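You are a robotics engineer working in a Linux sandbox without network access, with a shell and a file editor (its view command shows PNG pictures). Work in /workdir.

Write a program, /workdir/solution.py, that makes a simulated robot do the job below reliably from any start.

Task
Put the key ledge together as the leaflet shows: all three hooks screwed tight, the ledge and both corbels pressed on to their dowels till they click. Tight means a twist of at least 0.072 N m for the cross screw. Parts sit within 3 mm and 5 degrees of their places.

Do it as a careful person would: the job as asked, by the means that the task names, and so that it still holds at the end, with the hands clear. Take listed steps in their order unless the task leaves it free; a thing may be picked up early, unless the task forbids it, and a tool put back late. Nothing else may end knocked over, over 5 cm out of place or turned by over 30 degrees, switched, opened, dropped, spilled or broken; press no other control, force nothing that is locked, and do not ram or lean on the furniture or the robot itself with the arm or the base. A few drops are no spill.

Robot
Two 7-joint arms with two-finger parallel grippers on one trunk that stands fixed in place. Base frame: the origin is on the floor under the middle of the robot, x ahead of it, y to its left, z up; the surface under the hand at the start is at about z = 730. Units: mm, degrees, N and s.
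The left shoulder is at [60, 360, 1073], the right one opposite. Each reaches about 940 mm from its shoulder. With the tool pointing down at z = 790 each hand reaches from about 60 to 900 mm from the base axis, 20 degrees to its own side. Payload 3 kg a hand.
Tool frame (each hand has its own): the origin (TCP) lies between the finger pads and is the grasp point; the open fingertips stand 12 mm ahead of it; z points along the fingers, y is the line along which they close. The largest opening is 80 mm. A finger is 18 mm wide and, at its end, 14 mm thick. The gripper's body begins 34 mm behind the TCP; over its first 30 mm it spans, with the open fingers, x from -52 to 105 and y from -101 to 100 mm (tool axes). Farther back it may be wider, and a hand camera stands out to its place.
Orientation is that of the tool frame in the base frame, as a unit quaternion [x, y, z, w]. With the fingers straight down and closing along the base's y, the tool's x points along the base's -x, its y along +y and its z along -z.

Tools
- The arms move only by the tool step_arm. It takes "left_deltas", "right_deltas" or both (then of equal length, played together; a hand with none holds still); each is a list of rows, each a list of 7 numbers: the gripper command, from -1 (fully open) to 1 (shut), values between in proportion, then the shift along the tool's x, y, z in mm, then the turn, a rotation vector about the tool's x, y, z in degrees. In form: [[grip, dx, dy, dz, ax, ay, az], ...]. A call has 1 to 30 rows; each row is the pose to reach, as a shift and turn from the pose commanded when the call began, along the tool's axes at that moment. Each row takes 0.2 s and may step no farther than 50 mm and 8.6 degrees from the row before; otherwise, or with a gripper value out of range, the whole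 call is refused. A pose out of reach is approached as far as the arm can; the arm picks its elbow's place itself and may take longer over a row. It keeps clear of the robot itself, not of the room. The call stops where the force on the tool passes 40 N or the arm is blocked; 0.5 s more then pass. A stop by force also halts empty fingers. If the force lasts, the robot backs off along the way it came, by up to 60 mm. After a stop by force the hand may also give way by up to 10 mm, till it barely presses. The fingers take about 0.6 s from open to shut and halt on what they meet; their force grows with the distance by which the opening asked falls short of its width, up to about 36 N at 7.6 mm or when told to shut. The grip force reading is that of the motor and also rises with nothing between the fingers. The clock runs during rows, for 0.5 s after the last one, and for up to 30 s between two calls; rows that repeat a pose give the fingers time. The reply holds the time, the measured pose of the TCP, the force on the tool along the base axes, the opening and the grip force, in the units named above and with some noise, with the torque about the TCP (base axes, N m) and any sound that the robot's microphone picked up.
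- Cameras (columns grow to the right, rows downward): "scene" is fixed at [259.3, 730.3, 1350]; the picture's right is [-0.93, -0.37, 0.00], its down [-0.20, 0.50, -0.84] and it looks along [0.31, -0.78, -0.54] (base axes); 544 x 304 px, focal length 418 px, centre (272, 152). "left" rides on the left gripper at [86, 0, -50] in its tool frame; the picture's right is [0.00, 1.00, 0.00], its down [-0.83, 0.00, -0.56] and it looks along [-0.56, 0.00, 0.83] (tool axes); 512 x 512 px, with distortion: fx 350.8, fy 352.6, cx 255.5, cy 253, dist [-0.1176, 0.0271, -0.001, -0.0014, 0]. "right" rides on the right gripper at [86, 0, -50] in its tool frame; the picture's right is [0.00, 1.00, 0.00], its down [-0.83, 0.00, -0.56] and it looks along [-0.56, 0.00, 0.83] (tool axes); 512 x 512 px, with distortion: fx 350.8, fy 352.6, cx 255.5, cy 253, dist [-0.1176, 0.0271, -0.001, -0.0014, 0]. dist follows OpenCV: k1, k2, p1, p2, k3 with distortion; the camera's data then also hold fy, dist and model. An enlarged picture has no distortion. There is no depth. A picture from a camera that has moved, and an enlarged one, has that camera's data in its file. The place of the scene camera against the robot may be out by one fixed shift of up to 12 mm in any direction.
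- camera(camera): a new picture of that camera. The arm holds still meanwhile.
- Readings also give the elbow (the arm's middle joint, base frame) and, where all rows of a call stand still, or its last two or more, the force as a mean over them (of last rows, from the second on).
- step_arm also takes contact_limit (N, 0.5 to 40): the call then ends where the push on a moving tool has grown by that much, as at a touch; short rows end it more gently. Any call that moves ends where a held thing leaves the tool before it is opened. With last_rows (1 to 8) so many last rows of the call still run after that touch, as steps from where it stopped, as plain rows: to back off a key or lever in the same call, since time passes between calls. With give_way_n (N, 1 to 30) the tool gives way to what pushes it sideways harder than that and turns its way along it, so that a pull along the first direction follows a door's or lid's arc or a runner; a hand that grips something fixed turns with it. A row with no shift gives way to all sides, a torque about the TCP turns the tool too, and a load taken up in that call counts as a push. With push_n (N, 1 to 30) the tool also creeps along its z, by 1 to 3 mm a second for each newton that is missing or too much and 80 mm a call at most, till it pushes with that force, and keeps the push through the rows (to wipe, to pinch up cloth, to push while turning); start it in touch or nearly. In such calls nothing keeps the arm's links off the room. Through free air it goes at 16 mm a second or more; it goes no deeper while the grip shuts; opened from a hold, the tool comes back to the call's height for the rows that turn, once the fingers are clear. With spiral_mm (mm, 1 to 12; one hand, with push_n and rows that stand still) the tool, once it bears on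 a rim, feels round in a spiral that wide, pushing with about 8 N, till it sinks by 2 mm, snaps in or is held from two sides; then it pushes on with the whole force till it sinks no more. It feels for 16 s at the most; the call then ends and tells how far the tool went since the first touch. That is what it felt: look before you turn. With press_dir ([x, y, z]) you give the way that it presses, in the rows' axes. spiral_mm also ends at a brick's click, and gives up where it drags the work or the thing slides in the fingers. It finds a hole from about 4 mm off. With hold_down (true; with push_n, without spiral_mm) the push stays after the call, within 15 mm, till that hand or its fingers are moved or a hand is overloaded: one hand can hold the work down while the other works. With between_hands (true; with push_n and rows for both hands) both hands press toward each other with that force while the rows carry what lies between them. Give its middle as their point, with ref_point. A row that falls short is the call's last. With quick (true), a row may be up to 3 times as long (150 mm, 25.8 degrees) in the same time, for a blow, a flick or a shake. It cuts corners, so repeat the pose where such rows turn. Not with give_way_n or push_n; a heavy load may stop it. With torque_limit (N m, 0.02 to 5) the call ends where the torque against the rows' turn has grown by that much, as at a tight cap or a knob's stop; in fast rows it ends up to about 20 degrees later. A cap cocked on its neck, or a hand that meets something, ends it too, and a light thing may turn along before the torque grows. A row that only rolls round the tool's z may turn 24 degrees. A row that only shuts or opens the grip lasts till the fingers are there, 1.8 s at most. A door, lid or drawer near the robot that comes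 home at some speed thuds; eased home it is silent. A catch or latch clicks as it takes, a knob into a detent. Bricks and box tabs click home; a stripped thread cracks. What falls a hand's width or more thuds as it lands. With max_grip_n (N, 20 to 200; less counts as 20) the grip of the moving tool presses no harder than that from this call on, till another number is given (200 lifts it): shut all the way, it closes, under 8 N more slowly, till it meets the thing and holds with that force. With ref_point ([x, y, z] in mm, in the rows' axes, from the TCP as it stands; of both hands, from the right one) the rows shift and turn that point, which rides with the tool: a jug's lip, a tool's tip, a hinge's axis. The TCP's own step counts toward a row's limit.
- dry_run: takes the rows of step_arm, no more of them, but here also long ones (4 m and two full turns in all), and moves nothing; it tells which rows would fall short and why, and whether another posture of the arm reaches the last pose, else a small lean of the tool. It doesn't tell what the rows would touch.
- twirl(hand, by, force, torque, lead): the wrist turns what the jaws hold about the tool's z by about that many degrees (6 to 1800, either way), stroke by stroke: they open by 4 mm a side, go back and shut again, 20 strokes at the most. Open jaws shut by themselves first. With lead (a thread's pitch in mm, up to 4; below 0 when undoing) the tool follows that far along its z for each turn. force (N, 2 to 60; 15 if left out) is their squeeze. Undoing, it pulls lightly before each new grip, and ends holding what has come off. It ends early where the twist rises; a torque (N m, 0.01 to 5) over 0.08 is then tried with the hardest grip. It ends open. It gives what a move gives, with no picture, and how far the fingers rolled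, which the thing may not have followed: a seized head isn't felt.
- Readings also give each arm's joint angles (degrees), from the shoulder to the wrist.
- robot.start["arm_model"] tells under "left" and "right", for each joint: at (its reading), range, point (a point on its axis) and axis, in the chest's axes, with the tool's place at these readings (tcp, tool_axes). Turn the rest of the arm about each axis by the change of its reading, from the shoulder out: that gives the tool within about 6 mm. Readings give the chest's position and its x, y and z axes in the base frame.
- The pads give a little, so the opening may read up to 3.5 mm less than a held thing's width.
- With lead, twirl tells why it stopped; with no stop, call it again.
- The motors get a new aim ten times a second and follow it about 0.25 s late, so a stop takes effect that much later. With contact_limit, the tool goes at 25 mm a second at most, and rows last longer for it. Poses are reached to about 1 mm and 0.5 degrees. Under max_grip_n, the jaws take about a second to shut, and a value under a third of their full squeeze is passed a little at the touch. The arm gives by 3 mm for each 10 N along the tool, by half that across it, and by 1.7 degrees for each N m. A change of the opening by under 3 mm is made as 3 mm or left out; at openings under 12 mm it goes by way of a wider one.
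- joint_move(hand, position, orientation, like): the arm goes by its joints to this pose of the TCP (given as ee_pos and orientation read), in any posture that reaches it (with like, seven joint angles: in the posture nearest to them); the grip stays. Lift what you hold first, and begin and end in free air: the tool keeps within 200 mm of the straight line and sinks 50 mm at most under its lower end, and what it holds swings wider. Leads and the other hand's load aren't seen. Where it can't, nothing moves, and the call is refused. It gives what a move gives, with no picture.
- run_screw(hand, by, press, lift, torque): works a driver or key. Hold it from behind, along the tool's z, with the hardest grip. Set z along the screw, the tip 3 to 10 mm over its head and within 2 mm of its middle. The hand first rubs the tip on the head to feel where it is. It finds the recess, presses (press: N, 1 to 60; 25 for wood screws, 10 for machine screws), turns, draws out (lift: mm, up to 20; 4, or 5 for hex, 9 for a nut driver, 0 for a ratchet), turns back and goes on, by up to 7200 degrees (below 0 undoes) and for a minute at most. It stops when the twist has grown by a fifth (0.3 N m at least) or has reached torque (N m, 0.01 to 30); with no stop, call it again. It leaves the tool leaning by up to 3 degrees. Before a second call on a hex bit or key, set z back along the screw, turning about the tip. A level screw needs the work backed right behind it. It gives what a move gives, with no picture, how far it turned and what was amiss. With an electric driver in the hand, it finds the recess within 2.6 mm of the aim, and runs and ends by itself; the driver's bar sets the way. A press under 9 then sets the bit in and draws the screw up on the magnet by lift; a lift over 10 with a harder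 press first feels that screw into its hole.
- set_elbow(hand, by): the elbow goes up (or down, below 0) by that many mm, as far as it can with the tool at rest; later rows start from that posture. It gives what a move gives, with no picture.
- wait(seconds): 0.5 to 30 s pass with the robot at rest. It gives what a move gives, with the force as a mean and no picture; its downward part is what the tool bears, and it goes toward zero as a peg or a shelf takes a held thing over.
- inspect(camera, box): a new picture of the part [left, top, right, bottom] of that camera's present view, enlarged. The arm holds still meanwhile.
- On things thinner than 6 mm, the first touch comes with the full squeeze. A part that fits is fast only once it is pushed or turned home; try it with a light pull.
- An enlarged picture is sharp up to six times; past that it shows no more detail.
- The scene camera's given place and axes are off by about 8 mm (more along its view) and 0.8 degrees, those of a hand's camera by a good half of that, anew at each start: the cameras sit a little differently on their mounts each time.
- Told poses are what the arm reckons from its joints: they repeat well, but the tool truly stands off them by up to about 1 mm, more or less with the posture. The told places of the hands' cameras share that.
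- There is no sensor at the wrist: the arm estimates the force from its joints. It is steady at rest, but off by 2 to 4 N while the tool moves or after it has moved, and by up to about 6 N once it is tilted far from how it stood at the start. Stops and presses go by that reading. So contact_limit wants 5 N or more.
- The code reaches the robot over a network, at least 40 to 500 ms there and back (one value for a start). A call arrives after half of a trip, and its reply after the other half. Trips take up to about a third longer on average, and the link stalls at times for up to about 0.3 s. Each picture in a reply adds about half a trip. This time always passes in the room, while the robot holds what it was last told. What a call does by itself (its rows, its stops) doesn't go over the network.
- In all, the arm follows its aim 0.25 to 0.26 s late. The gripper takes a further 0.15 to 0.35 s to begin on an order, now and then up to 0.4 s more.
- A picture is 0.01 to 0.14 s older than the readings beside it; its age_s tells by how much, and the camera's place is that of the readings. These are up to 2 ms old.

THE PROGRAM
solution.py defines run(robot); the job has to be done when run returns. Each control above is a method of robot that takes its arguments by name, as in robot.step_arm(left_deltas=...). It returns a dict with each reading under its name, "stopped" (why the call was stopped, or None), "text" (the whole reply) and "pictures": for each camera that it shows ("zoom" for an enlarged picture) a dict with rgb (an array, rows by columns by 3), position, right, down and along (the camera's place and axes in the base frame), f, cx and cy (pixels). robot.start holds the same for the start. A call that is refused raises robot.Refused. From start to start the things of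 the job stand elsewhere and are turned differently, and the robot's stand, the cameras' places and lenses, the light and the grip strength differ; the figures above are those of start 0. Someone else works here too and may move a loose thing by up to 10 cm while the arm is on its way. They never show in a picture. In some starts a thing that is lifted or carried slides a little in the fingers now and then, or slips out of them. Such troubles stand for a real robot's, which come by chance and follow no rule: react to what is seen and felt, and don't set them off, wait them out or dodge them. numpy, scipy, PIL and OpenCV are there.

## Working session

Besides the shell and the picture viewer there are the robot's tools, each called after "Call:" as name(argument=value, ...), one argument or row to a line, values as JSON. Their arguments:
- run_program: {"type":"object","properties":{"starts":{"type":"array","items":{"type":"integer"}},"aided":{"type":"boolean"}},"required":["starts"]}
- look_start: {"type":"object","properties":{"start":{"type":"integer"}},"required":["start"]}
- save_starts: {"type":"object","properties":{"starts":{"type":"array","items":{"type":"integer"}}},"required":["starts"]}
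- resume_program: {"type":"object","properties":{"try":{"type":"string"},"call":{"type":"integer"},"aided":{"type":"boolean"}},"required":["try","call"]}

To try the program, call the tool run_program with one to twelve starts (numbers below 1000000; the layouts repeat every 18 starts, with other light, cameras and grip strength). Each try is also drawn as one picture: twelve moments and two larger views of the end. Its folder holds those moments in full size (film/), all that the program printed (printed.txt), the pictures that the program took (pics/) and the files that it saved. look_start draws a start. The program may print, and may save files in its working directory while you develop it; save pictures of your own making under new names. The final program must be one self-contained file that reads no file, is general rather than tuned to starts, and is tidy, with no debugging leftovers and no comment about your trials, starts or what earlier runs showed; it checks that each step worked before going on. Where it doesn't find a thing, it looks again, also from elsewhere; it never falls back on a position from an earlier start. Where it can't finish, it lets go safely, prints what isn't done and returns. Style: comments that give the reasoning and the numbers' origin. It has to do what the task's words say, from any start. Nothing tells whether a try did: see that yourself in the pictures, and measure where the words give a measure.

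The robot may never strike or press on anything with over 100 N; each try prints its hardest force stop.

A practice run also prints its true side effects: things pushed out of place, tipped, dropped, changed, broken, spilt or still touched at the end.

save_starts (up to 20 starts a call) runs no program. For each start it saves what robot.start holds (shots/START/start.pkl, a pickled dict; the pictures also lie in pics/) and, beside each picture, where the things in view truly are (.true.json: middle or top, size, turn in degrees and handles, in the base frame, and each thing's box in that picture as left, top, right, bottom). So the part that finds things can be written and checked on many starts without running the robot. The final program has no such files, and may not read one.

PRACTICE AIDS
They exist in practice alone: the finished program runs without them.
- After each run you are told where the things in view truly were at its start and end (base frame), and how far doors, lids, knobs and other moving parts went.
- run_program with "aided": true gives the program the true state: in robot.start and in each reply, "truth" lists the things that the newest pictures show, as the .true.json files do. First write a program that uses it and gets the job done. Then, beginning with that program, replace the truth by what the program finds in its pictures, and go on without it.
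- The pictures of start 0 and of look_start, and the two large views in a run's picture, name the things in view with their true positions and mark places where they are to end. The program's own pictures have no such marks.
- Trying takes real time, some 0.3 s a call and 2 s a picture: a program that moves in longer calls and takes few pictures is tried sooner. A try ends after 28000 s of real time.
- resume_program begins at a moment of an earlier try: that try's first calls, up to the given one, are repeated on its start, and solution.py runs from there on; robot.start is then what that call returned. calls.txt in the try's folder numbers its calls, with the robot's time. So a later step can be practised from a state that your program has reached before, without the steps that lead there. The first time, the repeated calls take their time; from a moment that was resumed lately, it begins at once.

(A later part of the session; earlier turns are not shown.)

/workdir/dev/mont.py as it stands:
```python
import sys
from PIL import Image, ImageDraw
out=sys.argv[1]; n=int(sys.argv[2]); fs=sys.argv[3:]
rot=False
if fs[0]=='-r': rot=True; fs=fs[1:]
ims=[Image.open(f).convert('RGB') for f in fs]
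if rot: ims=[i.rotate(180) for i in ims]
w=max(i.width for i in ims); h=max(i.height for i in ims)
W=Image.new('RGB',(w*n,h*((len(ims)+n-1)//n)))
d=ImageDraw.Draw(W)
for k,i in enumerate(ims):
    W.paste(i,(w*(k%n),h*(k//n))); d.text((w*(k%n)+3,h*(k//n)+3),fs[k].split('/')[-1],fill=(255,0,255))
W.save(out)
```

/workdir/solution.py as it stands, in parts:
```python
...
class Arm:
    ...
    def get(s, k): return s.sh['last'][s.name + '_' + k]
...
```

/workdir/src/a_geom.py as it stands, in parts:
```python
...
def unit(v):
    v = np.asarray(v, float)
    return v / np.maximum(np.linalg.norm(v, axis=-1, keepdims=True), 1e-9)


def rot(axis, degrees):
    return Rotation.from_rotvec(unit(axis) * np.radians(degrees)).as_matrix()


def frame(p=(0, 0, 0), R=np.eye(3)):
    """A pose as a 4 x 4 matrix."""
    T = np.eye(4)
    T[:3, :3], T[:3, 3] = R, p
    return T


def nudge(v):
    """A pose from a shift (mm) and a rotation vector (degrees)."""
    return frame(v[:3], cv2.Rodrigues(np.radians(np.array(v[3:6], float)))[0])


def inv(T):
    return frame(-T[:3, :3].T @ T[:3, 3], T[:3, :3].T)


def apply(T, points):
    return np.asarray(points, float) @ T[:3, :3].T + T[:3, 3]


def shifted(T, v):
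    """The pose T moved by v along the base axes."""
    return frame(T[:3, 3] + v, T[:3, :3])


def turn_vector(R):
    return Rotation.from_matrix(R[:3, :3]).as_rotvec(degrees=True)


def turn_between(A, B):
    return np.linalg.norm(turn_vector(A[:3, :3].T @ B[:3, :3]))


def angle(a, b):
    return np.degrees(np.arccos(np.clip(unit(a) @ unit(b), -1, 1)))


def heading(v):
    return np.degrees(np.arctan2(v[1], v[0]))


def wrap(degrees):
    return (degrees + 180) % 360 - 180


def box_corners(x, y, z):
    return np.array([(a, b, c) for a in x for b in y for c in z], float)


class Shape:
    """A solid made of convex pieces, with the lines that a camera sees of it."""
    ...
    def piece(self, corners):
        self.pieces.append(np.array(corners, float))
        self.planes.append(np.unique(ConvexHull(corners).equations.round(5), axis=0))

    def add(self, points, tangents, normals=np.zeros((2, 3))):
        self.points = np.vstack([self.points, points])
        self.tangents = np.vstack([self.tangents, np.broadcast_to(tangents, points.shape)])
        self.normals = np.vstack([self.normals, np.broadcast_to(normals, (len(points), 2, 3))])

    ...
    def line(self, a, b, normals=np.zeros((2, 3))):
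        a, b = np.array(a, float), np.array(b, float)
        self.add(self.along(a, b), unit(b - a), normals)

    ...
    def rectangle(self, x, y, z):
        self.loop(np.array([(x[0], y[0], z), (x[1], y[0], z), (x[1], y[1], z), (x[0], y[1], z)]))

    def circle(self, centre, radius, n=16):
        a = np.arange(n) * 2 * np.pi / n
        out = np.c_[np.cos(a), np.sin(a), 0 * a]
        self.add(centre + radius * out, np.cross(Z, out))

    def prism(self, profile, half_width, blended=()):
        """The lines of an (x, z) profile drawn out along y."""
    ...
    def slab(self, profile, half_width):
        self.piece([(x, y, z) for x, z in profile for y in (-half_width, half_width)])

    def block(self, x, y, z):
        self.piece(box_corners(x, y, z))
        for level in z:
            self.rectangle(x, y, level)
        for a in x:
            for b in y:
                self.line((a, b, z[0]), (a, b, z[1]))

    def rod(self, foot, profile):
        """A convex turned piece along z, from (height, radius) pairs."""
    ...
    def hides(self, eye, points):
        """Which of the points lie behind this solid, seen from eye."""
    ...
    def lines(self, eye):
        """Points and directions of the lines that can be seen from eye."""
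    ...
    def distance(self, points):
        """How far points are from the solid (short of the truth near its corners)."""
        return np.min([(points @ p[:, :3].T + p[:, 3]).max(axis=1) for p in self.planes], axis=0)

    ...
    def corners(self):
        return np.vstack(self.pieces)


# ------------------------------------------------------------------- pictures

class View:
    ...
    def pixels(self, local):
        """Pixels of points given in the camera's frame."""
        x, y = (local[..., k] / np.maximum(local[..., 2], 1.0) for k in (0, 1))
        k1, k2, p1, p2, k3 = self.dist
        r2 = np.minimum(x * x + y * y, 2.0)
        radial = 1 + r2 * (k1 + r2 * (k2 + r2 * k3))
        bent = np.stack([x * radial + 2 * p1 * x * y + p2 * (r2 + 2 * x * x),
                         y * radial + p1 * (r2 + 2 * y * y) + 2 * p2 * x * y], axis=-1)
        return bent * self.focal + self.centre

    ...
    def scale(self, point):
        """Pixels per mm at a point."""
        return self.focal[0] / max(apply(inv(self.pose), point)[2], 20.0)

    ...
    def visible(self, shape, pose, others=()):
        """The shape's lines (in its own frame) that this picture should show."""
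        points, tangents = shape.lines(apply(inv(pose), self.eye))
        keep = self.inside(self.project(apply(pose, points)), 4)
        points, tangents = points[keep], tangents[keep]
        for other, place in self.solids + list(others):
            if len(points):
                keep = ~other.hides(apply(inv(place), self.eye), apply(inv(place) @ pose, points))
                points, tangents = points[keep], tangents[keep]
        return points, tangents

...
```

View /workdir/dev/m.png

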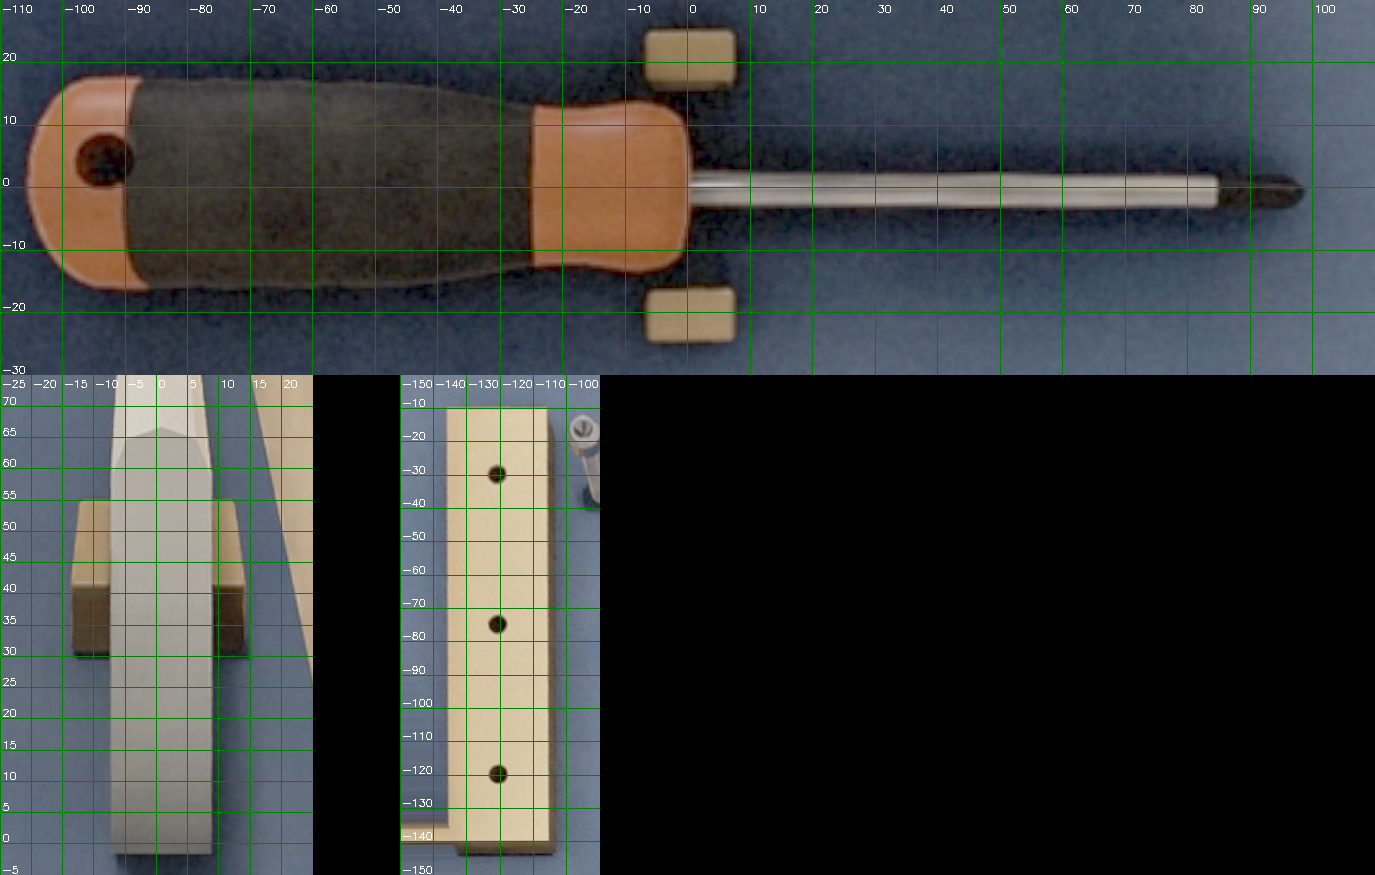

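```bash
cd /workdir; python3 - <<'E'
s=open('src/a_geom.py').read()
i=s.index('# ------------------------------------------------------------------- pictures')
open('dev/old_geom.py','w').write(s)
open('src/a_geom.py','w').write(s[:i].rstrip()+'\n')
E
cat > src/b_models.py <<'E'


# --------------------------------------------------------------------- models
# All sizes are in mm and were measured on enlarged pictures of the kit.
# A part's frame has its origin under its middle, and the axes that the back
# board has once the part is mounted: x toward the ledge, z up.

MAT_HEIGHT = 8          # the blue work board stands that much above the table
BOARD_TOP = 18
POCKET_DEPTH = 2.5
POCKETS = [(-24, y) for y in (95, 0, -95)]
HOOK_PLATE = 3
HOOK_HOLE = 13          # from the hook's middle, along its x
SCREW_SHANK, SCREW_LENGTH = 18, 21.5
DOWELS = [(x, side * y) for side in (1, -1) for x, y in ((-4, 172), (28, 172), (52, 120))]
DOWEL_HEIGHT = 12.5
CORBEL_SEATS = [(12, 172), (12, -172)]
LEDGE_SEAT = (52, 0)
LEDGE_HEIGHT = 68
DRIVER_BUTT, DRIVER_TIP = -105, 99  # along its z, from the handle's front
FINGERTIP = 12


def make_board():
    shape = Shape(4)
    shape.piece(box_corners((-60, 60), (-200, 200), (0, BOARD_TOP - POCKET_DEPTH)))
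    shape.rectangle((-60, 60), (-200, 200), BOARD_TOP)
    for x, y in POCKETS:
        shape.rectangle((x - 24.7, x + 24.7), (y - 9.7, y + 9.7), BOARD_TOP)
        for radius in (2.8, 4.5):  # the threaded brass insert
            shape.circle((x + HOOK_HOLE, y, BOARD_TOP - POCKET_DEPTH), radius, 10)
    for x, y in DOWELS:
        shape.rod(np.array([x, y, BOARD_TOP]), [(0, 4), (DOWEL_HEIGHT - 2, 4), (DOWEL_HEIGHT, 2.5)])
    return shape


def make_hook():
    outer = [(-15.3, 3), (-21.3, 10.5), (-23.7, 23.1), (-20.4, 34), (-10.9, 40), (-2, 39), (-0.6, 36.4)]
    inner = [(-10.1, 3), (-17.2, 12.8), (-18.6, 22.9), (-16.3, 31.2), (-9.7, 35.5), (-3.5, 34.6), (-1.3, 35.5)]
    shape = Shape(2)
    shape.block((-24, 24), (-9, 9), (0, HOOK_PLATE))
    shape.circle((HOOK_HOLE, 0, HOOK_PLATE), 3.2)
    shape.prism(outer + inner[::-1], 7, blended=range(1, 13))
    for i in range(len(outer) - 1):
        shape.slab(outer[i:i + 2] + inner[i:i + 2], 7)
    return shape


def make_corbel():
    ogee = [(20, 54), (18, 46), (11, 37), (1, 32), (-13, 30), (-23, 26), (-30, 19)]
    shape = Shape(2.5)
    shape.prism([(-30, 0), (30, 0), (30, 54)] + ogee, 10, blended=range(4, 9))
    shape.slab([(-30, 0), (1, 0)] + ogee[3:], 10)
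    for (x1, z1), (x0, z0) in zip(ogee[:3], ogee[1:4]):
        shape.slab([(x0, 0), (30, 0), (30, z1), (x1, z1), (x0, z0)], 10)
    return shape


def make_screw():
    shape = Shape(1.2)
    shape.rod(np.zeros(3), [(0, 2.5), (SCREW_SHANK, 2.5)])
    shape.rod(np.zeros(3), [(SCREW_SHANK, 4.5), (SCREW_LENGTH - 1, 4.5), (SCREW_LENGTH, 3.6)])
    for z, radius in ((0, 2.4), (SCREW_SHANK, 4.5), (SCREW_LENGTH - 1, 4.5), (SCREW_LENGTH, 2.85)):
        shape.circle((0, 0, z), radius)
    return shape


def make_ledge():
    nose = [(8 * np.cos(a), LEDGE_HEIGHT - 8 + 8 * np.sin(a)) for a in np.radians(range(0, 181, 45))]
    shape = Shape(4)
    shape.prism([(-8, 0), (8, 0)] + nose, 210, blended=range(2, 7))
    shape.slab([(-8, 0), (8, 0)] + nose, 210)
    return shape


def make_driver():
    shape = Shape(3)
    shape.rod(np.zeros(3), [(DRIVER_BUTT, 4), (-103, 10), (-99, 14.8), (-93, 16.8), (-52, 16.6),
                            (-40, 15.7), (-25, 12.9)])
    shape.rod(np.zeros(3), [(-25, 12.7), (-8, 13.5), (-3, 12), (0, 8)])
    shape.rod(np.zeros(3), [(0, 2.7), (94, 2.7), (DRIVER_TIP, 0.6)])
    for z, radius in ((-25, 12.9), (85, 2.7)):  # where its colour changes
        shape.circle((0, 0, z), radius)
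    return shape


def make_mat():
    """The blue work board with its strip and chocks; origin on its top, under the back board."""
    shape = Shape(5)
    shape.block((-160, 150), (-340, 340), (-MAT_HEIGHT, 0))
    shape.block((-135, -105), (-140, -10), (0, 9))
    for y in (-30, -75, -120):
        shape.circle((-120, y, 9), 2.7, 8)
    for side in (1, -1):
        shape.block((-12, 2), (-290 + 16 * side, -290 + 24 * side), (0, 14))
        for y in (-150, 150):
            shape.block((120 + 9.5 * side, 120 + 17.5 * side), (y - 15, y + 15), (0, 14))
    return shape


def make_finger(side):
    """A finger at an opening of zero, in the tool frame, with the outline of its black pad."""
    shape = Shape(1)
    shape.piece(box_corners((-8.7, 8.7), (0, 14 * side), (-6.4, FINGERTIP)))
    shape.piece(np.vstack([box_corners((-10.5, 10.5), (a * side, b * side), [z])
                           for a, b, z in ((8.3, 15, -6.4), (13, 26.5, -22), (13, 26.5, -34))]))
    return shape


def make_pad(side):
    """The edges of a black finger pad that its hand's camera sees, at an opening of zero."""
    shape = Shape(1)
    for a, b in (((8.7, 9.1, -5.4), (7.8, 9.55, 7.25)), ((7.7, 8.05, -6.4), (-7.7, 8.05, -6.4)),
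                 ((-8.7, 1.5, -6.4), (-8.7, 7, -6.4)), ((7.8, 2.5, 9.25), (7.8, 11, 9.25))):
        shape.line(np.multiply(a, (1, side, 1)), np.multiply(b, (1, side, 1)))
    return shape


def make_palm():
    """The gripper's body, the box on its back, its camera and the wrist, in the tool frame."""
    shape = Shape()
    shape.piece(np.vstack([box_corners((-21, 21), (-101, 101), [-34]),
                           box_corners((-31, 31), (-104, 104), (-85, -105))]))
    shape.piece(box_corners((-53, -28), (-17, 17), (-46, -86)))
    shape.slab([(96, -47), (110, -68), (88, -87), (30, -103), (30, -90), (73, -62)], 16)
    shape.piece(box_corners((-45, 45), (-100, 100), (-105, -150)))
    shape.piece(box_corners((-50, 50), (-50, 50), (-150, -285)))
    return shape


BOARD, HOOK, CORBEL, SCREW = make_board(), make_hook(), make_corbel(), make_screw()
LEDGE, DRIVER, MAT, PALM = make_ledge(), make_driver(), make_mat(), make_palm()
FINGERS = {side: make_finger(side) for side in (1, -1)}
PADS = {side: make_pad(side) for side in (1, -1)}


def fingers_at(tool, gap):
    return [(FINGERS[side], tool @ frame(side * gap / 2 * Y)) for side in (1, -1)]
E
cat > src/c_view.py <<'E'


# ------------------------------------------------------------------- pictures

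EDGE_FLOOR = 2.5  # tone levels per pixel; grain and soft shadows stay below it


class View:
    """A hand camera's picture, with the pose of the tool that carried it."""

    def __init__(self, picture, tool, mount, gap):
        self.rgb = np.ascontiguousarray(picture['rgb'])
        self.tool, self.mount, self.gap = tool, mount, gap
        self.focal = np.array([picture['f'], picture.get('fy', picture['f'])], float)
        self.centre = np.array([picture['cx'], picture['cy']], float)
        self.dist = np.array(picture.get('dist', np.zeros(5)), float)
        self.size = np.array(self.rgb.shape[1::-1])
        # On a root scale an edge in the shade counts nearly as much as a lit one.
        self.tones = cv2.GaussianBlur(16 * np.sqrt(self.rgb.astype(np.float32) + 4), (0, 0), 0.7)

    @property
    def pose(self):
        return self.tool @ self.mount

    @property
    def eye(self):
        return self.pose[:3, 3]

    @property
    def fingers(self):
        return fingers_at(self.tool, self.gap)

    def pixels(self, local):
        """Pixels of points given in the camera's frame."""
        x, y = (local[..., k] / np.maximum(local[..., 2], 1.0) for k in (0, 1))
        k1, k2, p1, p2, k3 = self.dist
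        r2 = np.minimum(x * x + y * y, 2.0)
        radial = 1 + r2 * (k1 + r2 * (k2 + r2 * k3))
        bent = np.stack([x * radial + 2 * p1 * x * y + p2 * (r2 + 2 * x * x),
                         y * radial + p1 * (r2 + 2 * y * y) + 2 * p2 * x * y], axis=-1)
        return bent * self.focal + self.centre

    def project(self, points):
        return self.pixels(apply(inv(self.pose), points))

    def on_level(self, pixels, z):
        """The points at height z that these pixels show."""
        K = np.array([[self.focal[0], 0, self.centre[0]], [0, self.focal[1], self.centre[1]], [0, 0, 1]])
        flat = cv2.undistortPoints(np.array(pixels, float).reshape(-1, 1, 2), K, self.dist)[:, 0]
        rays = np.c_[flat, np.ones(len(flat))] @ self.pose[:3, :3].T
        return self.eye + rays * ((z - self.eye[2]) / np.minimum(rays[:, 2], -1e-3))[:, None]

    def scale(self, point):
        """Pixels per mm at a point."""
        return self.focal[0] / max(apply(inv(self.pose), point)[2], 20.0)

    def inside(self, pixels, margin=2):
        return np.all((pixels >= margin) & (pixels <= self.size - 1 - margin), axis=-1)

    @staticmethod
    def sample(image, pixels):
        pixels = pixels.astype(np.float32)
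        return cv2.remap(image, pixels[..., 0], pixels[..., 1], cv2.INTER_LINEAR,
                         borderMode=cv2.BORDER_REPLICATE)

    def visible(self, shape, pose, others=(), camera=None):
        """The shape's lines (in its own frame) that this picture should show."""
        camera = self.pose if camera is None else camera
        eye = camera[:3, 3]
        points, tangents = shape.lines(apply(inv(pose), eye))
        keep = self.inside(self.pixels(apply(inv(camera) @ pose, points)), 4)
        points, tangents = points[keep], tangents[keep]
        for other, place in others:
            if len(points):
                keep = ~other.hides(apply(inv(place), eye), apply(inv(place) @ pose, points))
                points, tangents = points[keep], tangents[keep]
        return points, tangents

    def edges(self, at, run, reach):
        """For lines through the pixels at, along run: the offset to the best edge within
        reach (pixels) across each, the direction across, and that edge's strength."""
        across = run[:, ::-1] * (1, -1)
        steps = np.arange(-np.ceil(reach) - 2, np.ceil(reach) + 3)
        probe = at[:, None] + steps[:, None] * across[:, None]
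        tones = sum(self.sample(self.tones, probe + k * run[:, None]) for k in (-1.5, 0, 1.5)) / 3
        rise = np.linalg.norm(tones[:, 2:] - tones[:, :-2], axis=2) / 2
        peak = (rise[:, 1:-1] >= rise[:, :-2]) & (rise[:, 1:-1] >= rise[:, 2:])
        near = np.exp(-0.5 * (steps[2:-2] / (0.6 * reach)) ** 2)
        worth = peak * near * rise[:, 1:-1] / (rise[:, 1:-1] + 8)
        i, k = np.arange(len(at)), worth.argmax(axis=1)
        a, b, c = rise[i, k], rise[i, k + 1], rise[i, k + 2]
        offset = steps[k + 2] + np.clip(0.5 * (a - c) / np.minimum(a - 2 * b + c, -1e-6), -0.5, 0.5)
        return offset, across, b * (worth[i, k] > 0)


def fit(sights, slack, reaches):
    """Finds the parameters x that lay models' lines on the edges in pictures.

    Each sight is (view, shape, place, others): place(x) gives the poses of the
    shape and of the camera, others are solids that may hide it. slack is how far
    from zero each parameter may be expected; reaches are the search widths in mm,
    wide to narrow. Gives x and, per sight, the lines that found an edge and all lines."""
    x, stiff = np.zeros(len(slack)), 1 / np.asarray(slack, float) ** 2
    for reach_mm in reaches:
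        H, g, tally = np.diag(stiff), -stiff * x, np.zeros((len(sights), 2))
        for n, (view, shape, place, others) in enumerate(sights):
            pose, camera = place(x)
            points, tangents = view.visible(shape, pose, others, camera)
            if len(points) < 4:
                continue
            seen = inv(camera) @ pose
            local = apply(seen, points)
            scale = view.focal[0] / max(np.median(local[:, 2]), 20.0)
            reach = max(reach_mm * scale, 1.8)
            at = view.pixels(local)
            run = unit(view.pixels(apply(seen, points + 0.2 * tangents)) - at)
            miss, across, strength = view.edges(at, run, reach)
            J = np.zeros((len(at), len(x)))
            for k, step in enumerate(0.01 * np.eye(len(x))):
                pose_k, camera_k = place(x + step)
                moved = view.pixels(apply(inv(camera_k) @ pose_k, points)) - at
                J[:, k] = np.sum(moved * across, axis=1) / 0.01
            sure = np.clip((strength - 0.6 * EDGE_FLOOR) / (2 * EDGE_FLOOR), 0, 1)
            # Neighbouring points err alike, hence no less than 1.5 pixels each.
            weight = sure / (1 + (miss / (0.4 * reach)) ** 2) / max(1.5, 0.3 * reach) ** 2
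            H += J.T @ (J * weight[:, None])
            g += J.T @ (miss * weight)
            tally[n] = np.sum((strength > EDGE_FLOOR) & (np.abs(miss) < max(1.0, 0.4 * scale))), len(at)
        x = x + np.linalg.solve(H, g)
    return x, tally


def refine(views, shape, pose, slack, reaches, others=(), about=None):
    """The shape's pose fitted to the views, and the share of its lines that found an edge.

    slack (mm and degrees) is along and about the axes of the frame about;
    by default those are the base axes through the shape's middle."""
    if about is None:
        about = frame(apply(pose, shape.corners.mean(axis=0)))
    rest = inv(about) @ pose
    sights = [(view, shape, lambda x, camera=view.pose: (about @ nudge(x) @ rest, camera),
               view.fingers + list(others)) for view in views]
    x, tally = fit(sights, slack, reaches)
    return about @ nudge(x) @ rest, tally[:, 0].sum() / max(tally[:, 1].sum(), 12)
E
cat > src/d_hand.py <<'E'


# ---------------------------------------------------------------------- hands

DOWN = np.diag([-1.0, 1, -1])  # fingers straight down, closing along the base's y
ROW_MM, ROW_DEGREES, CALL_ROWS = 45, 8, 30


class Trouble(Exception):
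    """A step didn't go as planned."""


def upright(yaw, lean=0):
    """The tool pointing down, turned about the vertical; a lean above 0 swings its camera up."""
    return rot(Z, yaw) @ rot(Y, lean) @ DOWN


def attitude(R):
    """A tool orientation as a swing (rotation vector) away from straight down, after a yaw."""
    swing = unit(np.cross(-Z, R[:3, 2])) * angle(-Z, R[:3, 2])
    return swing, heading(-nudge(np.r_[0, 0, 0, -swing])[:3, :3] @ R[:3, 0])


def told_camera(picture):
    axes = np.array([picture['right'], picture['down'], picture['along']], float).T
    return frame(picture['position'], Rotation.from_matrix(axes).as_matrix())


class Hand:
    """One arm with its gripper and camera."""

    def __init__(self, robot, name, readings):
        self.robot, self.name, self.readings = robot, name, readings
        self.side = 1 if name == 'left' else -1
        model = robot.start['arm_model'][name]
        self.shoulder = np.add(robot.start['chest position'], model['point'][0])
        self.aim = self.pose  # the pose last commanded
        self.grip = -1.0
        self.told_mount = inv(self.pose) @ told_camera(robot.start['pictures'][name])
        self.mount = self.told_mount.copy()
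        self.lens = self.view_of(robot.start['pictures'][name])

    def read(self, what):
        return np.array(self.readings[f'{self.name}_{what}'], float)

    @property
    def pose(self):
        return frame(self.read('ee_pos'), Rotation.from_quat(self.read('orientation')).as_matrix())

    @property
    def gap(self):
        return float(self.read('finger_gap'))

    def call(self, control, **arguments):
        reply = getattr(self.robot, control)(**arguments)
        self.readings.update(reply)
        return reply

    # ---- planning

    def stretch(self, pose):
        """Shoulder to wrist for a tool pose. The wrist is 207 mm behind the TCP and
        88 mm beside the tool's axis; the arm gives out at 719 mm."""
        way = pose[:3, 3] - 207 * pose[:3, 2] - self.shoulder
        along = way @ pose[:3, 2]
        return np.hypot(along, np.linalg.norm(way - along * pose[:3, 2]) - 88)

    def inward(self, pose):
        return -self.side * heading(pose[:3, 3] - self.shoulder)

    def roll(self, pose, near=-45):
        """About what the last joint (range -209 to 119) reads at a tool pose."""
        return near + wrap(self.side * attitude(pose)[1] + self.inward(pose) - near)

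    def path(self, start, goal, step_mm, step_degrees, roll=None):
        """Poses on a straight line to goal; the yaw goes the way round that the wrist can."""
        (swing0, _), (swing1, _) = attitude(start), attitude(goal)
        roll0 = self.roll(start) if roll is None else self.roll(start, roll)
        roll1 = self.roll(goal, roll0 if turn_between(start, goal) < 20 else -45)
        yaw0, yaw1 = self.side * (roll0 - self.inward(start)), self.side * (roll1 - self.inward(goal))
        turn = np.linalg.norm(swing1 - swing0) + abs(yaw1 - yaw0)
        shift = goal[:3, 3] - start[:3, 3]
        n = max(1, int(np.ceil(max(np.linalg.norm(shift) / step_mm, turn / step_degrees))))
        return [nudge(np.r_[start[:3, 3] + t * shift, swing0 + t * (swing1 - swing0)])
                @ frame(R=upright(yaw0 + t * (yaw1 - yaw0))) for t in np.arange(1, n + 1) / n]

    def rows(self, poses):
        steps = [inv(self.aim) @ pose for pose in poses]
        return [[self.grip] + step[:3, 3].tolist() + turn_vector(step).tolist() for step in steps]

    def can_reach(self, *goals):
        """Whether the arm can go from where it is through these poses."""
        if max(map(self.stretch, goals)) > 716:
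            return False
        poses, roll = [self.aim], self.read('joint angles')[6]
        for goal in goals:
            poses += self.path(poses[-1], goal, 400, 45, roll)
            roll = None
        try:
            text = self.robot.dry_run(**{self.name + '_deltas': self.rows(poses[1:])})['text']
        except self.robot.Refused:
            return False
        return 'fall short' not in text

    # ---- moving

    def play(self, poses, **options):
        """Plays the poses as rows; ends at the first call that stops or falls short."""
        for i in range(0, len(poses), CALL_ROWS):
            batch = poses[i:i + CALL_ROWS]
            reply = self.call('step_arm', **{self.name + '_deltas': self.rows(batch)}, **options)
            reply['short'] = 'out of reach' in reply['text']
            if reply['stopped'] or reply['short'] or 'push_n' in options or 'give_way_n' in options:
                self.aim = self.pose
                break
            self.aim = batch[-1]
        return reply

    def rebase(self):
        """In free air the arm stands within 1 mm and 0.5 degrees of its aim; if it
        doesn't, the aim was changed by a stop or a push and is taken from the readings."""
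        if (np.linalg.norm(self.aim[:3, 3] - self.pose[:3, 3]) > 1.0
                or turn_between(self.aim, self.pose) > 0.5):
            self.aim = self.pose

    def move(self, *goals, step=ROW_MM, turn=ROW_DEGREES, settle=2):
        """Goes through the goals in free air. Repeated last rows let the arm come to rest."""
        poses, roll = [self.aim], self.read('joint angles')[6]
        for goal in goals:
            poses += self.path(poses[-1], goal, step, turn, roll) + [goal]
            roll = None
        reply = self.play(poses[1:] + poses[-1:] * (settle - 1))
        if reply['stopped'] or reply['short']:
            raise Trouble(f"the {self.name} arm didn't get there ({reply['stopped'] or 'out of reach'})")
        self.rebase()

    def trim(self, goal):
        """Takes out the last few tenths by which the arm stands off a pose."""
        for _ in range(3):
            if (np.linalg.norm(goal[:3, 3] - self.pose[:3, 3]) < 0.15
                    and turn_between(goal, self.pose) < 0.2):
                break
            self.play([self.aim @ inv(self.pose) @ goal] * 3)

    def touch(self, way, limit, step=2):
        """Goes along a vector (base frame) till it meets something; tells whether it did."""
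        n = int(np.ceil(np.linalg.norm(way) / step))
        poses = [shifted(self.aim, way * k / n) for k in range(1, n + 1)]
        return bool(self.play(poses, contact_limit=limit)['stopped'])

    def open(self, gap=80):
        self.grip = float(np.clip(1 - gap / 40, -1, 1))
        self.play([self.aim] * 2)

    def shut(self):
        self.grip = 1.0
        self.play([self.aim] * 5)
        return self.gap

    # ---- looking

    def view_of(self, picture):
        # The camera's axes are told to four places and the tool's to three.
        R = told_camera(picture)[:3, :3] @ self.told_mount[:3, :3].T
        return View(picture, frame(self.read('ee_pos'), R), self.mount, self.gap)

    def picture(self):
        return self.view_of(self.call('camera', camera=self.name)['pictures'][self.name])

    def zoom(self, points, margin=8):
        """An enlarged picture of the points (base frame), with a margin in mm."""
        local = apply(inv(self.pose @ self.mount), points)
        pixels = self.lens.pixels(local)
        low, high = pixels.min(axis=0), pixels.max(axis=0)
        half = (high - low).max() / 2 + margin * self.lens.focal[0] / max(local[:, 2].mean(), 20)
        half = np.clip(half, self.lens.size.min() / 12, self.lens.size.min() / 2)  # sharp up to six times
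        middle = np.clip((low + high) / 2, half, self.lens.size - half)
        box = [int(round(v)) for v in np.r_[middle - half, middle + half]]
        return self.view_of(self.call('inspect', camera=self.name, box=box)['pictures']['zoom'])

    def viewpoint(self, target, distance, R):
        """The tool pose that has the camera look at target from that distance."""
        camera = frame(R=R) @ self.mount
        return frame(np.asarray(target) - distance * camera[:3, 2] - camera[:3, 3], R)
E
cat > dev/rec.py <<'E'


# ---- dev only
import pickle, time, traceback
np.set_printoptions(suppress=True, precision=2, linewidth=170)
LOG = []
def log(*a):
    LOG.append(' '.join(str(x) for x in a))
class Recorder:
    def __init__(s, robot):
        s.robot, s.start, s.Refused, s.tape, s.truth = robot, robot.start, robot.Refused, [], robot.start.get('truth')
    def __getattr__(s, name):
        def f(**kw):
            try: r = getattr(s.robot, name)(**kw)
            except s.robot.Refused as e:
                s.tape.append((name, kw, str(e))); log('REFUSED', name, e); raise
            s.tape.append((name, kw, r))
            if r.get('truth'): s.truth = r['truth']
            extra = [l for l in r['text'].split('\n') if not l.startswith(('time:', 'left_', 'right_', 'chest ')) and 'joints allow' not in l and 'every row is in reach' not in l and not l.startswith('truth')]
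            if extra: log(f'  [{len(s.tape)} {name} t={r.get("time")}]', ' | '.join(extra)[:600])
            return dict(r)
        return f
def dump(name, view, items, others=()):
    im = np.ascontiguousarray(view.rgb[:, :, ::-1]).copy()
    for shape, pose in items:
        p, t = view.visible(shape, pose, view.fingers + list(others))
        if len(p):
            for u in view.project(apply(pose, p)):
                cv2.circle(im, (int(round(u[0] * 16)), int(round(u[1] * 16))), 12, (0, 255, 0), -1, cv2.LINE_AA, 4)
    dump.n = getattr(dump, 'n', 0) + 1
    cv2.imwrite(f'd{dump.n:03d}_{name}.jpg', im)
def recorded(main):
    def run(robot):
        rec = Recorder(robot)
        try: main(rec)
        except Exception: log(traceback.format_exc()); print(traceback.format_exc()[-600:])
        open('log.txt', 'w').write('\n'.join(LOG) + '\n')
        pickle.dump((robot.start, rec.tape), open('tape.pkl', 'wb'))
    return run
E
cat > dev/e1.py <<'E'
def truth_pose(t):
    T=frame(t['centre'],rot(Z,t['yaw']+90)); return T@frame((0,0,-t['size'][2]/2))
def calibrate(hand, board):
    views=[]
    for yaw,lean,d,y in ((0,25,300,80),(-80,0,190,110),(70,0,190,110),(0,0,190,80)):
        hand.move(hand.viewpoint(apply(board,(-10,hand.side*y,18)),d,upright(hand.side*yaw,lean)),settle=3)
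        views.append(hand.picture())
    m0=hand.mount
    place=lambda v:(lambda x:(frame(x[6:9])@board@frame(R=rot(Z,x[9])),v.tool@m0@nudge(x)))
    x,t=fit([(v,BOARD,place(v),v.fingers) for v in views],[5,5,8,1,1,1,5,5,2,1],[10,10,8,6,4,3,2,1,1])
    log(hand.name,'BA',x,t[:,0]/t[:,1])
    board=place(views[0])(x)[0]; m0=m0@nudge(x)
    hand.mount=m0
    hand.open(24); fv=[hand.zoom(apply(hand.pose,box_corners((-9,9),(-24,24),(-6,12))),2)]
    hand.open(70); fv+=[hand.zoom(apply(hand.pose,box_corners((-9,9),sorted((35*s,49*s)),(-6,12))),4) for s in (1,-1)]
    pad=lambda v,s:(lambda x:(frame(s*v.gap/2*Y),m0@nudge(x)))
    x,t=fit([(v,BOARD,place(v),v.fingers) for v in views]+[(v,PADS[s],pad(v,s),()) for v in fv for s in (1,-1)],[3,3,3,.5,.5,.5,3,3,3,1],[2,2,1.5,1,.7,.5,.4,.3])
    log(hand.name,'joint',x,t[:,0]/np.maximum(t[:,1],1))
    board=place(views[0])(x)[0]; hand.mount=m0@nudge(x); log(' board',board[:3,3],'mount',hand.mount[:3,3])
    for v in views:
        v.mount=hand.mount; b,s=refine([v],BOARD,board,[2,2,2,.3,.3,.5],[1.5,1,.7,.5]); log('  view',b[:3,3],turn_vector(b),round(s,2))
    return board
def local_board(hand,board,others=(),name='board'):
    v=hand.picture(); b,s=refine([v],BOARD,board,[1.5,1.5,1.5,.1,.1,.2],[2,1.5,1,.7,.5],others,about=frame(hand.pose[:3,3]))
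    log(' local board',b[:3,3],turn_vector(b),round(s,2)); return b,v
def in_hand(hand,shape,rel,slack=(2,.3,2,.5,3,.5)):
    v=hand.zoom(apply(hand.pose@rel,shape.corners),5)
    p,s=refine([v],shape,v.tool@rel,slack,[2,1.5,1,.7,.5,.4,.3],about=v.tool)
    new=inv(v.tool)@p; d=new@inv(rel); log(' in hand',d[:3,3],turn_vector(d),round(s,2)); dump('held',v,[(shape,p)]); return new
def pick(hand,shape,pose,grasp,width,free=(4,4,1,.5,.5,3)):
    G=pose@grasp
    hand.open(width+20); hand.move(frame([*hand.aim[:2,3],880],hand.aim[:3,:3]),shifted(G,Z*(880-G[2,3])),shifted(G,65*Z),settle=3)
    v=hand.zoom(apply(pose,shape.corners),10)
    p,s=refine([v],shape,pose,free,[4,3,2,1.5,1,.7,.5]); log(' seen',p[:3,3]-pose[:3,3],turn_vector(p@inv(pose)),round(s,2)); dump('seen',v,[(shape,p)])
    G=p@grasp; hand.move(shifted(G,30*Z),G,step=15); hand.trim(G); log(' gap',hand.shut(),hand.read('force'),hand.read('finger_force'))
    rel=inv(hand.pose)@p; hand.move(shifted(G,Z*(850-G[2,3])),step=20); return rel
def choose(hand,pose,seat,grasps):
    return min(grasps,key=lambda g:max(abs(hand.roll(pose@g)+45),abs(hand.roll(seat@g)+45)))
def main(robot):
    rd=dict(robot.start); L,R=Hand(robot,'left',rd),Hand(robot,'right',rd)
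    T=robot.truth; get=lambda n:[t for t in T if t['name']==n]
    b0=frame(get('back board')[0]['centre'][:2]+[738])
    R.move(frame((400,-430,1030),DOWN))
    board=calibrate(L,b0)
    # fingertip height by touch
    L.shut(); L.move(frame(apply(board,(25,40,18+12+25)),DOWN),settle=3); b,v=local_board(L,board)
    L.touch(-30*Z,5,1); L.call('wait',seconds=0.5); log('touch: tcp above board top',L.pose[2,3]-b[2,3]-18,L.read('force'))
    L.move(shifted(L.aim,60*Z))
    hooks=[truth_pose(t) for t in get('key hook') if t['tilt']==0]
    for k,pose in enumerate(hooks[:2]):
        seat=frame(POCKETS[k]+(15.5,))
        g=choose(L,pose,board@seat,[frame((-15,0,36),upright(y)) for y in (0,180)])
        rel=pick(L,HOOK,pose,g,14)
        L.move(shifted(board@seat@inv(rel),60*Z),shifted(board@seat@inv(rel),12*Z),settle=3)
        rel=in_hand(L,HOOK,rel); b,v=local_board(L,board,[(HOOK,L.pose@rel)]); dump('board',v,[(BOARD,b)])
        G=b@seat@inv(rel); L.move(shifted(G,4*Z)); L.trim(shifted(G,4*Z))
        hit=L.touch(-8*Z,5,0.7); L.call('wait',seconds=0.5); log('hook down',hit,L.pose[:3,3]-G[:3,3],L.read('force'))
        L.open(34); L.move(shifted(L.aim,60*Z),step=20,settle=3)
        b,v=local_board(L,board,[(HOOK,b@seat)]); v=L.zoom(apply(b@seat,HOOK.corners))
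        p,s=refine([v],HOOK,b@seat,[2,2,2,3,3,3],[2,1.5,1,.7,.5]); d=inv(b@seat)@p; log('hook at',d[:3,3],turn_vector(d),round(s,2)); dump('placed',v,[(HOOK,p)])
    pose=truth_pose(max(get('cross screw'),key=lambda t:t['centre'][1])); pose=frame([*pose[:2,3],board[2,3]])
    hole=frame((POCKETS[0][0]+13,POCKETS[0][1],18.5))
    rel=pick(L,SCREW,pose,frame((0,0,19.5+6),upright(-90)),9,(4,4,1,.1,.1,.1))
    rel=in_hand(L,SCREW,rel,(2,.3,.5,.5,3,.01))
    Rm=upright(-180); G=frame(apply(board@hole,(0,0,0))-Rm@rel[:3,3],Rm)
    L.move(shifted(G,60*Z),shifted(G,8*Z),settle=3)
    rel=in_hand(L,SCREW,rel,(2,.3,.5,.5,3,.01)); hk=board@frame(POCKETS[0]+(15.5,))
    b,v=local_board(L,board,[(HOOK,hk),(SCREW,L.pose@rel)]); dump('board',v,[(BOARD,b),(HOOK,b@inv(board)@hk)])
    G=frame(apply(b@hole,(0,0,0))-Rm@rel[:3,3],Rm); L.move(shifted(G,2*Z)); L.trim(shifted(G,2*Z))
    L.zoom(apply(L.pose@rel,SCREW.corners))
    hit=L.touch(-16*Z,5,0.7); L.call('wait',seconds=0.5); log('screw down',hit,L.pose[:3,3]-G[:3,3],L.read('force'),len(robot.tape))
    L.zoom(apply(L.pose@rel,SCREW.corners))
    pickle.dump((L.mount,board,b,rel),open('state.pkl','wb'))
run=recorded(main)
E
cat > dev/mk.sh <<'E'
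#!/bin/bash
cd /workdir; cat src/a_geom.py src/b_models.py src/c_view.py src/d_hand.py dev/rec.py "$@" > solution.py; python3 -c "import solution"
E
chmod +x dev/mk.sh; dev/mk.sh dev/e1.py
```

```text
(no output)
```

Call:
run_program(
  starts=[0],
  aided=true,
)

```text
start 0: the program ran to its end; ended at 128 s after 85 calls; force stops 0; side effects: kl screw0 is still touched; picture: runs/007_start0/film.png
truly, at the start (base frame, mm): key hook middle [478.0, 96.0, 757.0], turned -98.0 degrees; key hook middle [504.0, 221.0, 758.0], turned 64.0 degrees; key hook middle [499.0, 48.0, 758.0], turned 105.0 degrees; cross screw middle [594.0, 254.0, 749.0], turned -179.0 degrees; ledge middle [765.0, -33.0, 772.0], turned -90.0 degrees; cross screw middle [554.0, -62.0, 749.0], turned 174.0 degrees; corbel middle [701.0, 232.0, 765.0], turned -90.0 degrees; corbel middle [743.0, 293.0, 765.0], turned -65.0 degrees; cross screw middle [494.0, -161.0, 749.0], turned -174.0 degrees; cross screwdriver middle [640.0, -323.0, 753.0], turned 0.0 degrees; back board middle [645.0, -33.0, 753.0], turned -90.0 degrees; blue work board middle [640.0, -33.0, 741.0], turned -90.0 degrees; leaflet middle [927.0, -114.0, 863.0], turned -92.0 degrees
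truly, at the end (base frame, mm): key hook middle [477.0, 96.0, 757.0], turned -98.0 degrees; key hook middle [625.0, 62.0, 776.0], turned -89.0 degrees; key hook middle [621.0, -33.0, 774.0], turned -90.0 degrees; cross screw middle [633.0, 63.0, 771.0], turned 91.0 degrees; ledge middle [765.0, -33.0, 772.0], turned -90.0 degrees; cross screw middle [554.0, -62.0, 749.0], turned 174.0 degrees; corbel middle [701.0, 232.0, 765.0], turned -90.0 degrees; corbel middle [743.0, 293.0, 765.0], turned -65.0 degrees; cross screw middle [494.0, -161.0, 749.0], turned -174.0 degrees; back board middle [645.0, -33.0, 753.0], turned -90.0 degrees; blue work board middle [640.0, -33.0, 741.0], turned -90.0 degrees; leaflet middle [927.0, -114.0, 863.0], turned -92.0 degrees; cross screwdriver middle [640.0, -323.0, 753.0], turned 0.0 degrees
```

```bash
cd /workdir; D=$(ls -d runs/* | tail -1); cat $D/log.txt; python3 dev/mont.py dev/m.png 4 $D/d0*.jpg $(ls $D/pics/*zoom.png | tail -2)
```

```text
  [3 camera t=None] taken
  [5 camera t=None] taken
  [7 camera t=None] taken
  [9 camera t=None] taken
left BA [-2.29  1.6  11.27  0.19  0.09 -0.3  -0.17 -0.54  1.11  0.04] [0.9  0.87 0.96 0.98]
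  [11 inspect t=None] 1.88 times; it has an f, cx and cy of its own
  [13 inspect t=None] 2.97 times; it has an f, cx and cy of its own
  [14 inspect t=None] 3.04 times; it has an f, cx and cy of its own
left joint [-0.43  0.33  0.32  0.05  0.11 -0.06  0.24  0.04 -0.08  0.08] [0.88 0.86 0.97 0.92 1.   1.   1.   0.   0.   1.  ]
 board [645.07 -33.5  739.03] mount [ 78.2   -2.71 -41.99]
  view [645.09 -33.31 738.62] [0.07 0.02 0.16] 0.9
  view [644.92 -33.29 739.32] [0.11 0.15 0.14] 0.92
  view [645.24 -33.28 738.9 ] [-0.05  0.13  0.17] 0.97
  view [645.32 -33.58 738.8 ] [0.01 0.14 0.12] 1.0
  [17 camera t=None] taken
 local board [645.32 -33.55 738.97] [-0.03  0.02  0.1 ] 1.0
  [18 step_arm t=32.5] stopped in row 28 (left hand): the force on the tool changed by as much as was asked; the commanded pose now lies on the row's line, as far along as the tool got
touch: tcp above board top 12.026506870066783 [-0.7 -1.   0.9]
  [23 inspect t=None] 2.65 times; it has an f, cx and cy of its own
 seen [ 0.65 -0.95 -0.27] [ 0.02 -0.05  0.03] 0.99
 gap 13.6 [-0.3 -0.7 -0.9] 36.0
  [31 inspect t=None] 1.75 times; it has an f, cx and cy of its own
 in hand [-0.1  -0.21  1.2 ] [0.25 1.56 0.31] 0.73
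  [32 camera t=None] taken
 local board [644.42 -33.45 739.11] [0.   0.   0.13] 0.98
  [37 step_arm t=63.0] stopped in row 7 (left hand): the force on the tool changed by as much as was asked; the commanded pose now lies on the row's line, as far along as the tool got
hook down True [0.13 0.28 1.33] [-0.3 -4.  -0.2]
  [41 camera t=None] taken
 local board [644.66 -33.3  739.02] [-0.   -0.01  0.17] 0.9
  [42 inspect t=None] 2.66 times; it has an f, cx and cy of its own
hook at [1.13 0.04 1.95] [-0.08  1.36  0.99] 0.63
  [45 inspect t=None] 3.52 times; it has an f, cx and cy of its own
 seen [-1.05 -0.57  0.38] [ 0.18 -0.49 -0.09] 0.99
 gap 13.7 [ 0.  -1.1  0. ] 36.2
  [53 inspect t=None] 2.26 times; it has an f, cx and cy of its own
 in hand [-2.3  -0.57  0.12] [-0.31  3.32 -0.1 ] 0.99
  [54 camera t=None] taken
 local board [645.26 -33.54 739.03] [0.   0.01 0.11] 0.83
  [59 step_arm t=94.5] stopped in row 9 (left hand): the force on the tool changed by as much as was asked; the commanded pose now lies on the row's line, as far along as the tool got
hook down True [-0.12  0.63  0.59] [-0.8 -1.6  0.6]
  [63 camera t=None] taken
 local board [644.92 -33.22 738.64] [0.   0.02 0.16] 0.87
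  [64 inspect t=None] 3.57 times; it has an f, cx and cy of its own
hook at [0.65 0.6  1.05] [ 0.11 -1.98  0.57] 1.0
  [67 inspect t=None] 5.56 times; it has an f, cx and cy of its own
 seen [-0.11 -1.17 -0.49] [-0.04  0.01  0.  ] 0.96
 gap 8.2 [ 0.8  0.7 -0.3] 36.2
  [74 inspect t=None] 3.89 times; it has an f, cx and cy of its own
 in hand [-0.18  0.17 -0.23] [ 0.37 -0.62 -0.  ] 0.96
  [76 inspect t=None] 3.92 times; it has an f, cx and cy of its own
 in hand [ 0.1   0.08 -0.09] [ 0.07 -0.49 -0.  ] 0.94
  [77 camera t=None] taken
 local board [644.32 -33.25 739.17] [-0.04 -0.01  0.16] 0.91
  [82 inspect t=None] 3.24 times; it has an f, cx and cy of its own
  [83 step_arm t=126.4] stopped in row 5 (left hand): the force on the tool changed by as much as was asked; the commanded pose now lies on the row's line, as far along as the tool got
screw down True [-1.42  0.52  3.48] [ 0.4 -1.1 -0.5] 84
  [85 inspect t=None] 3.24 times; it has an f, cx and cy of its own
```

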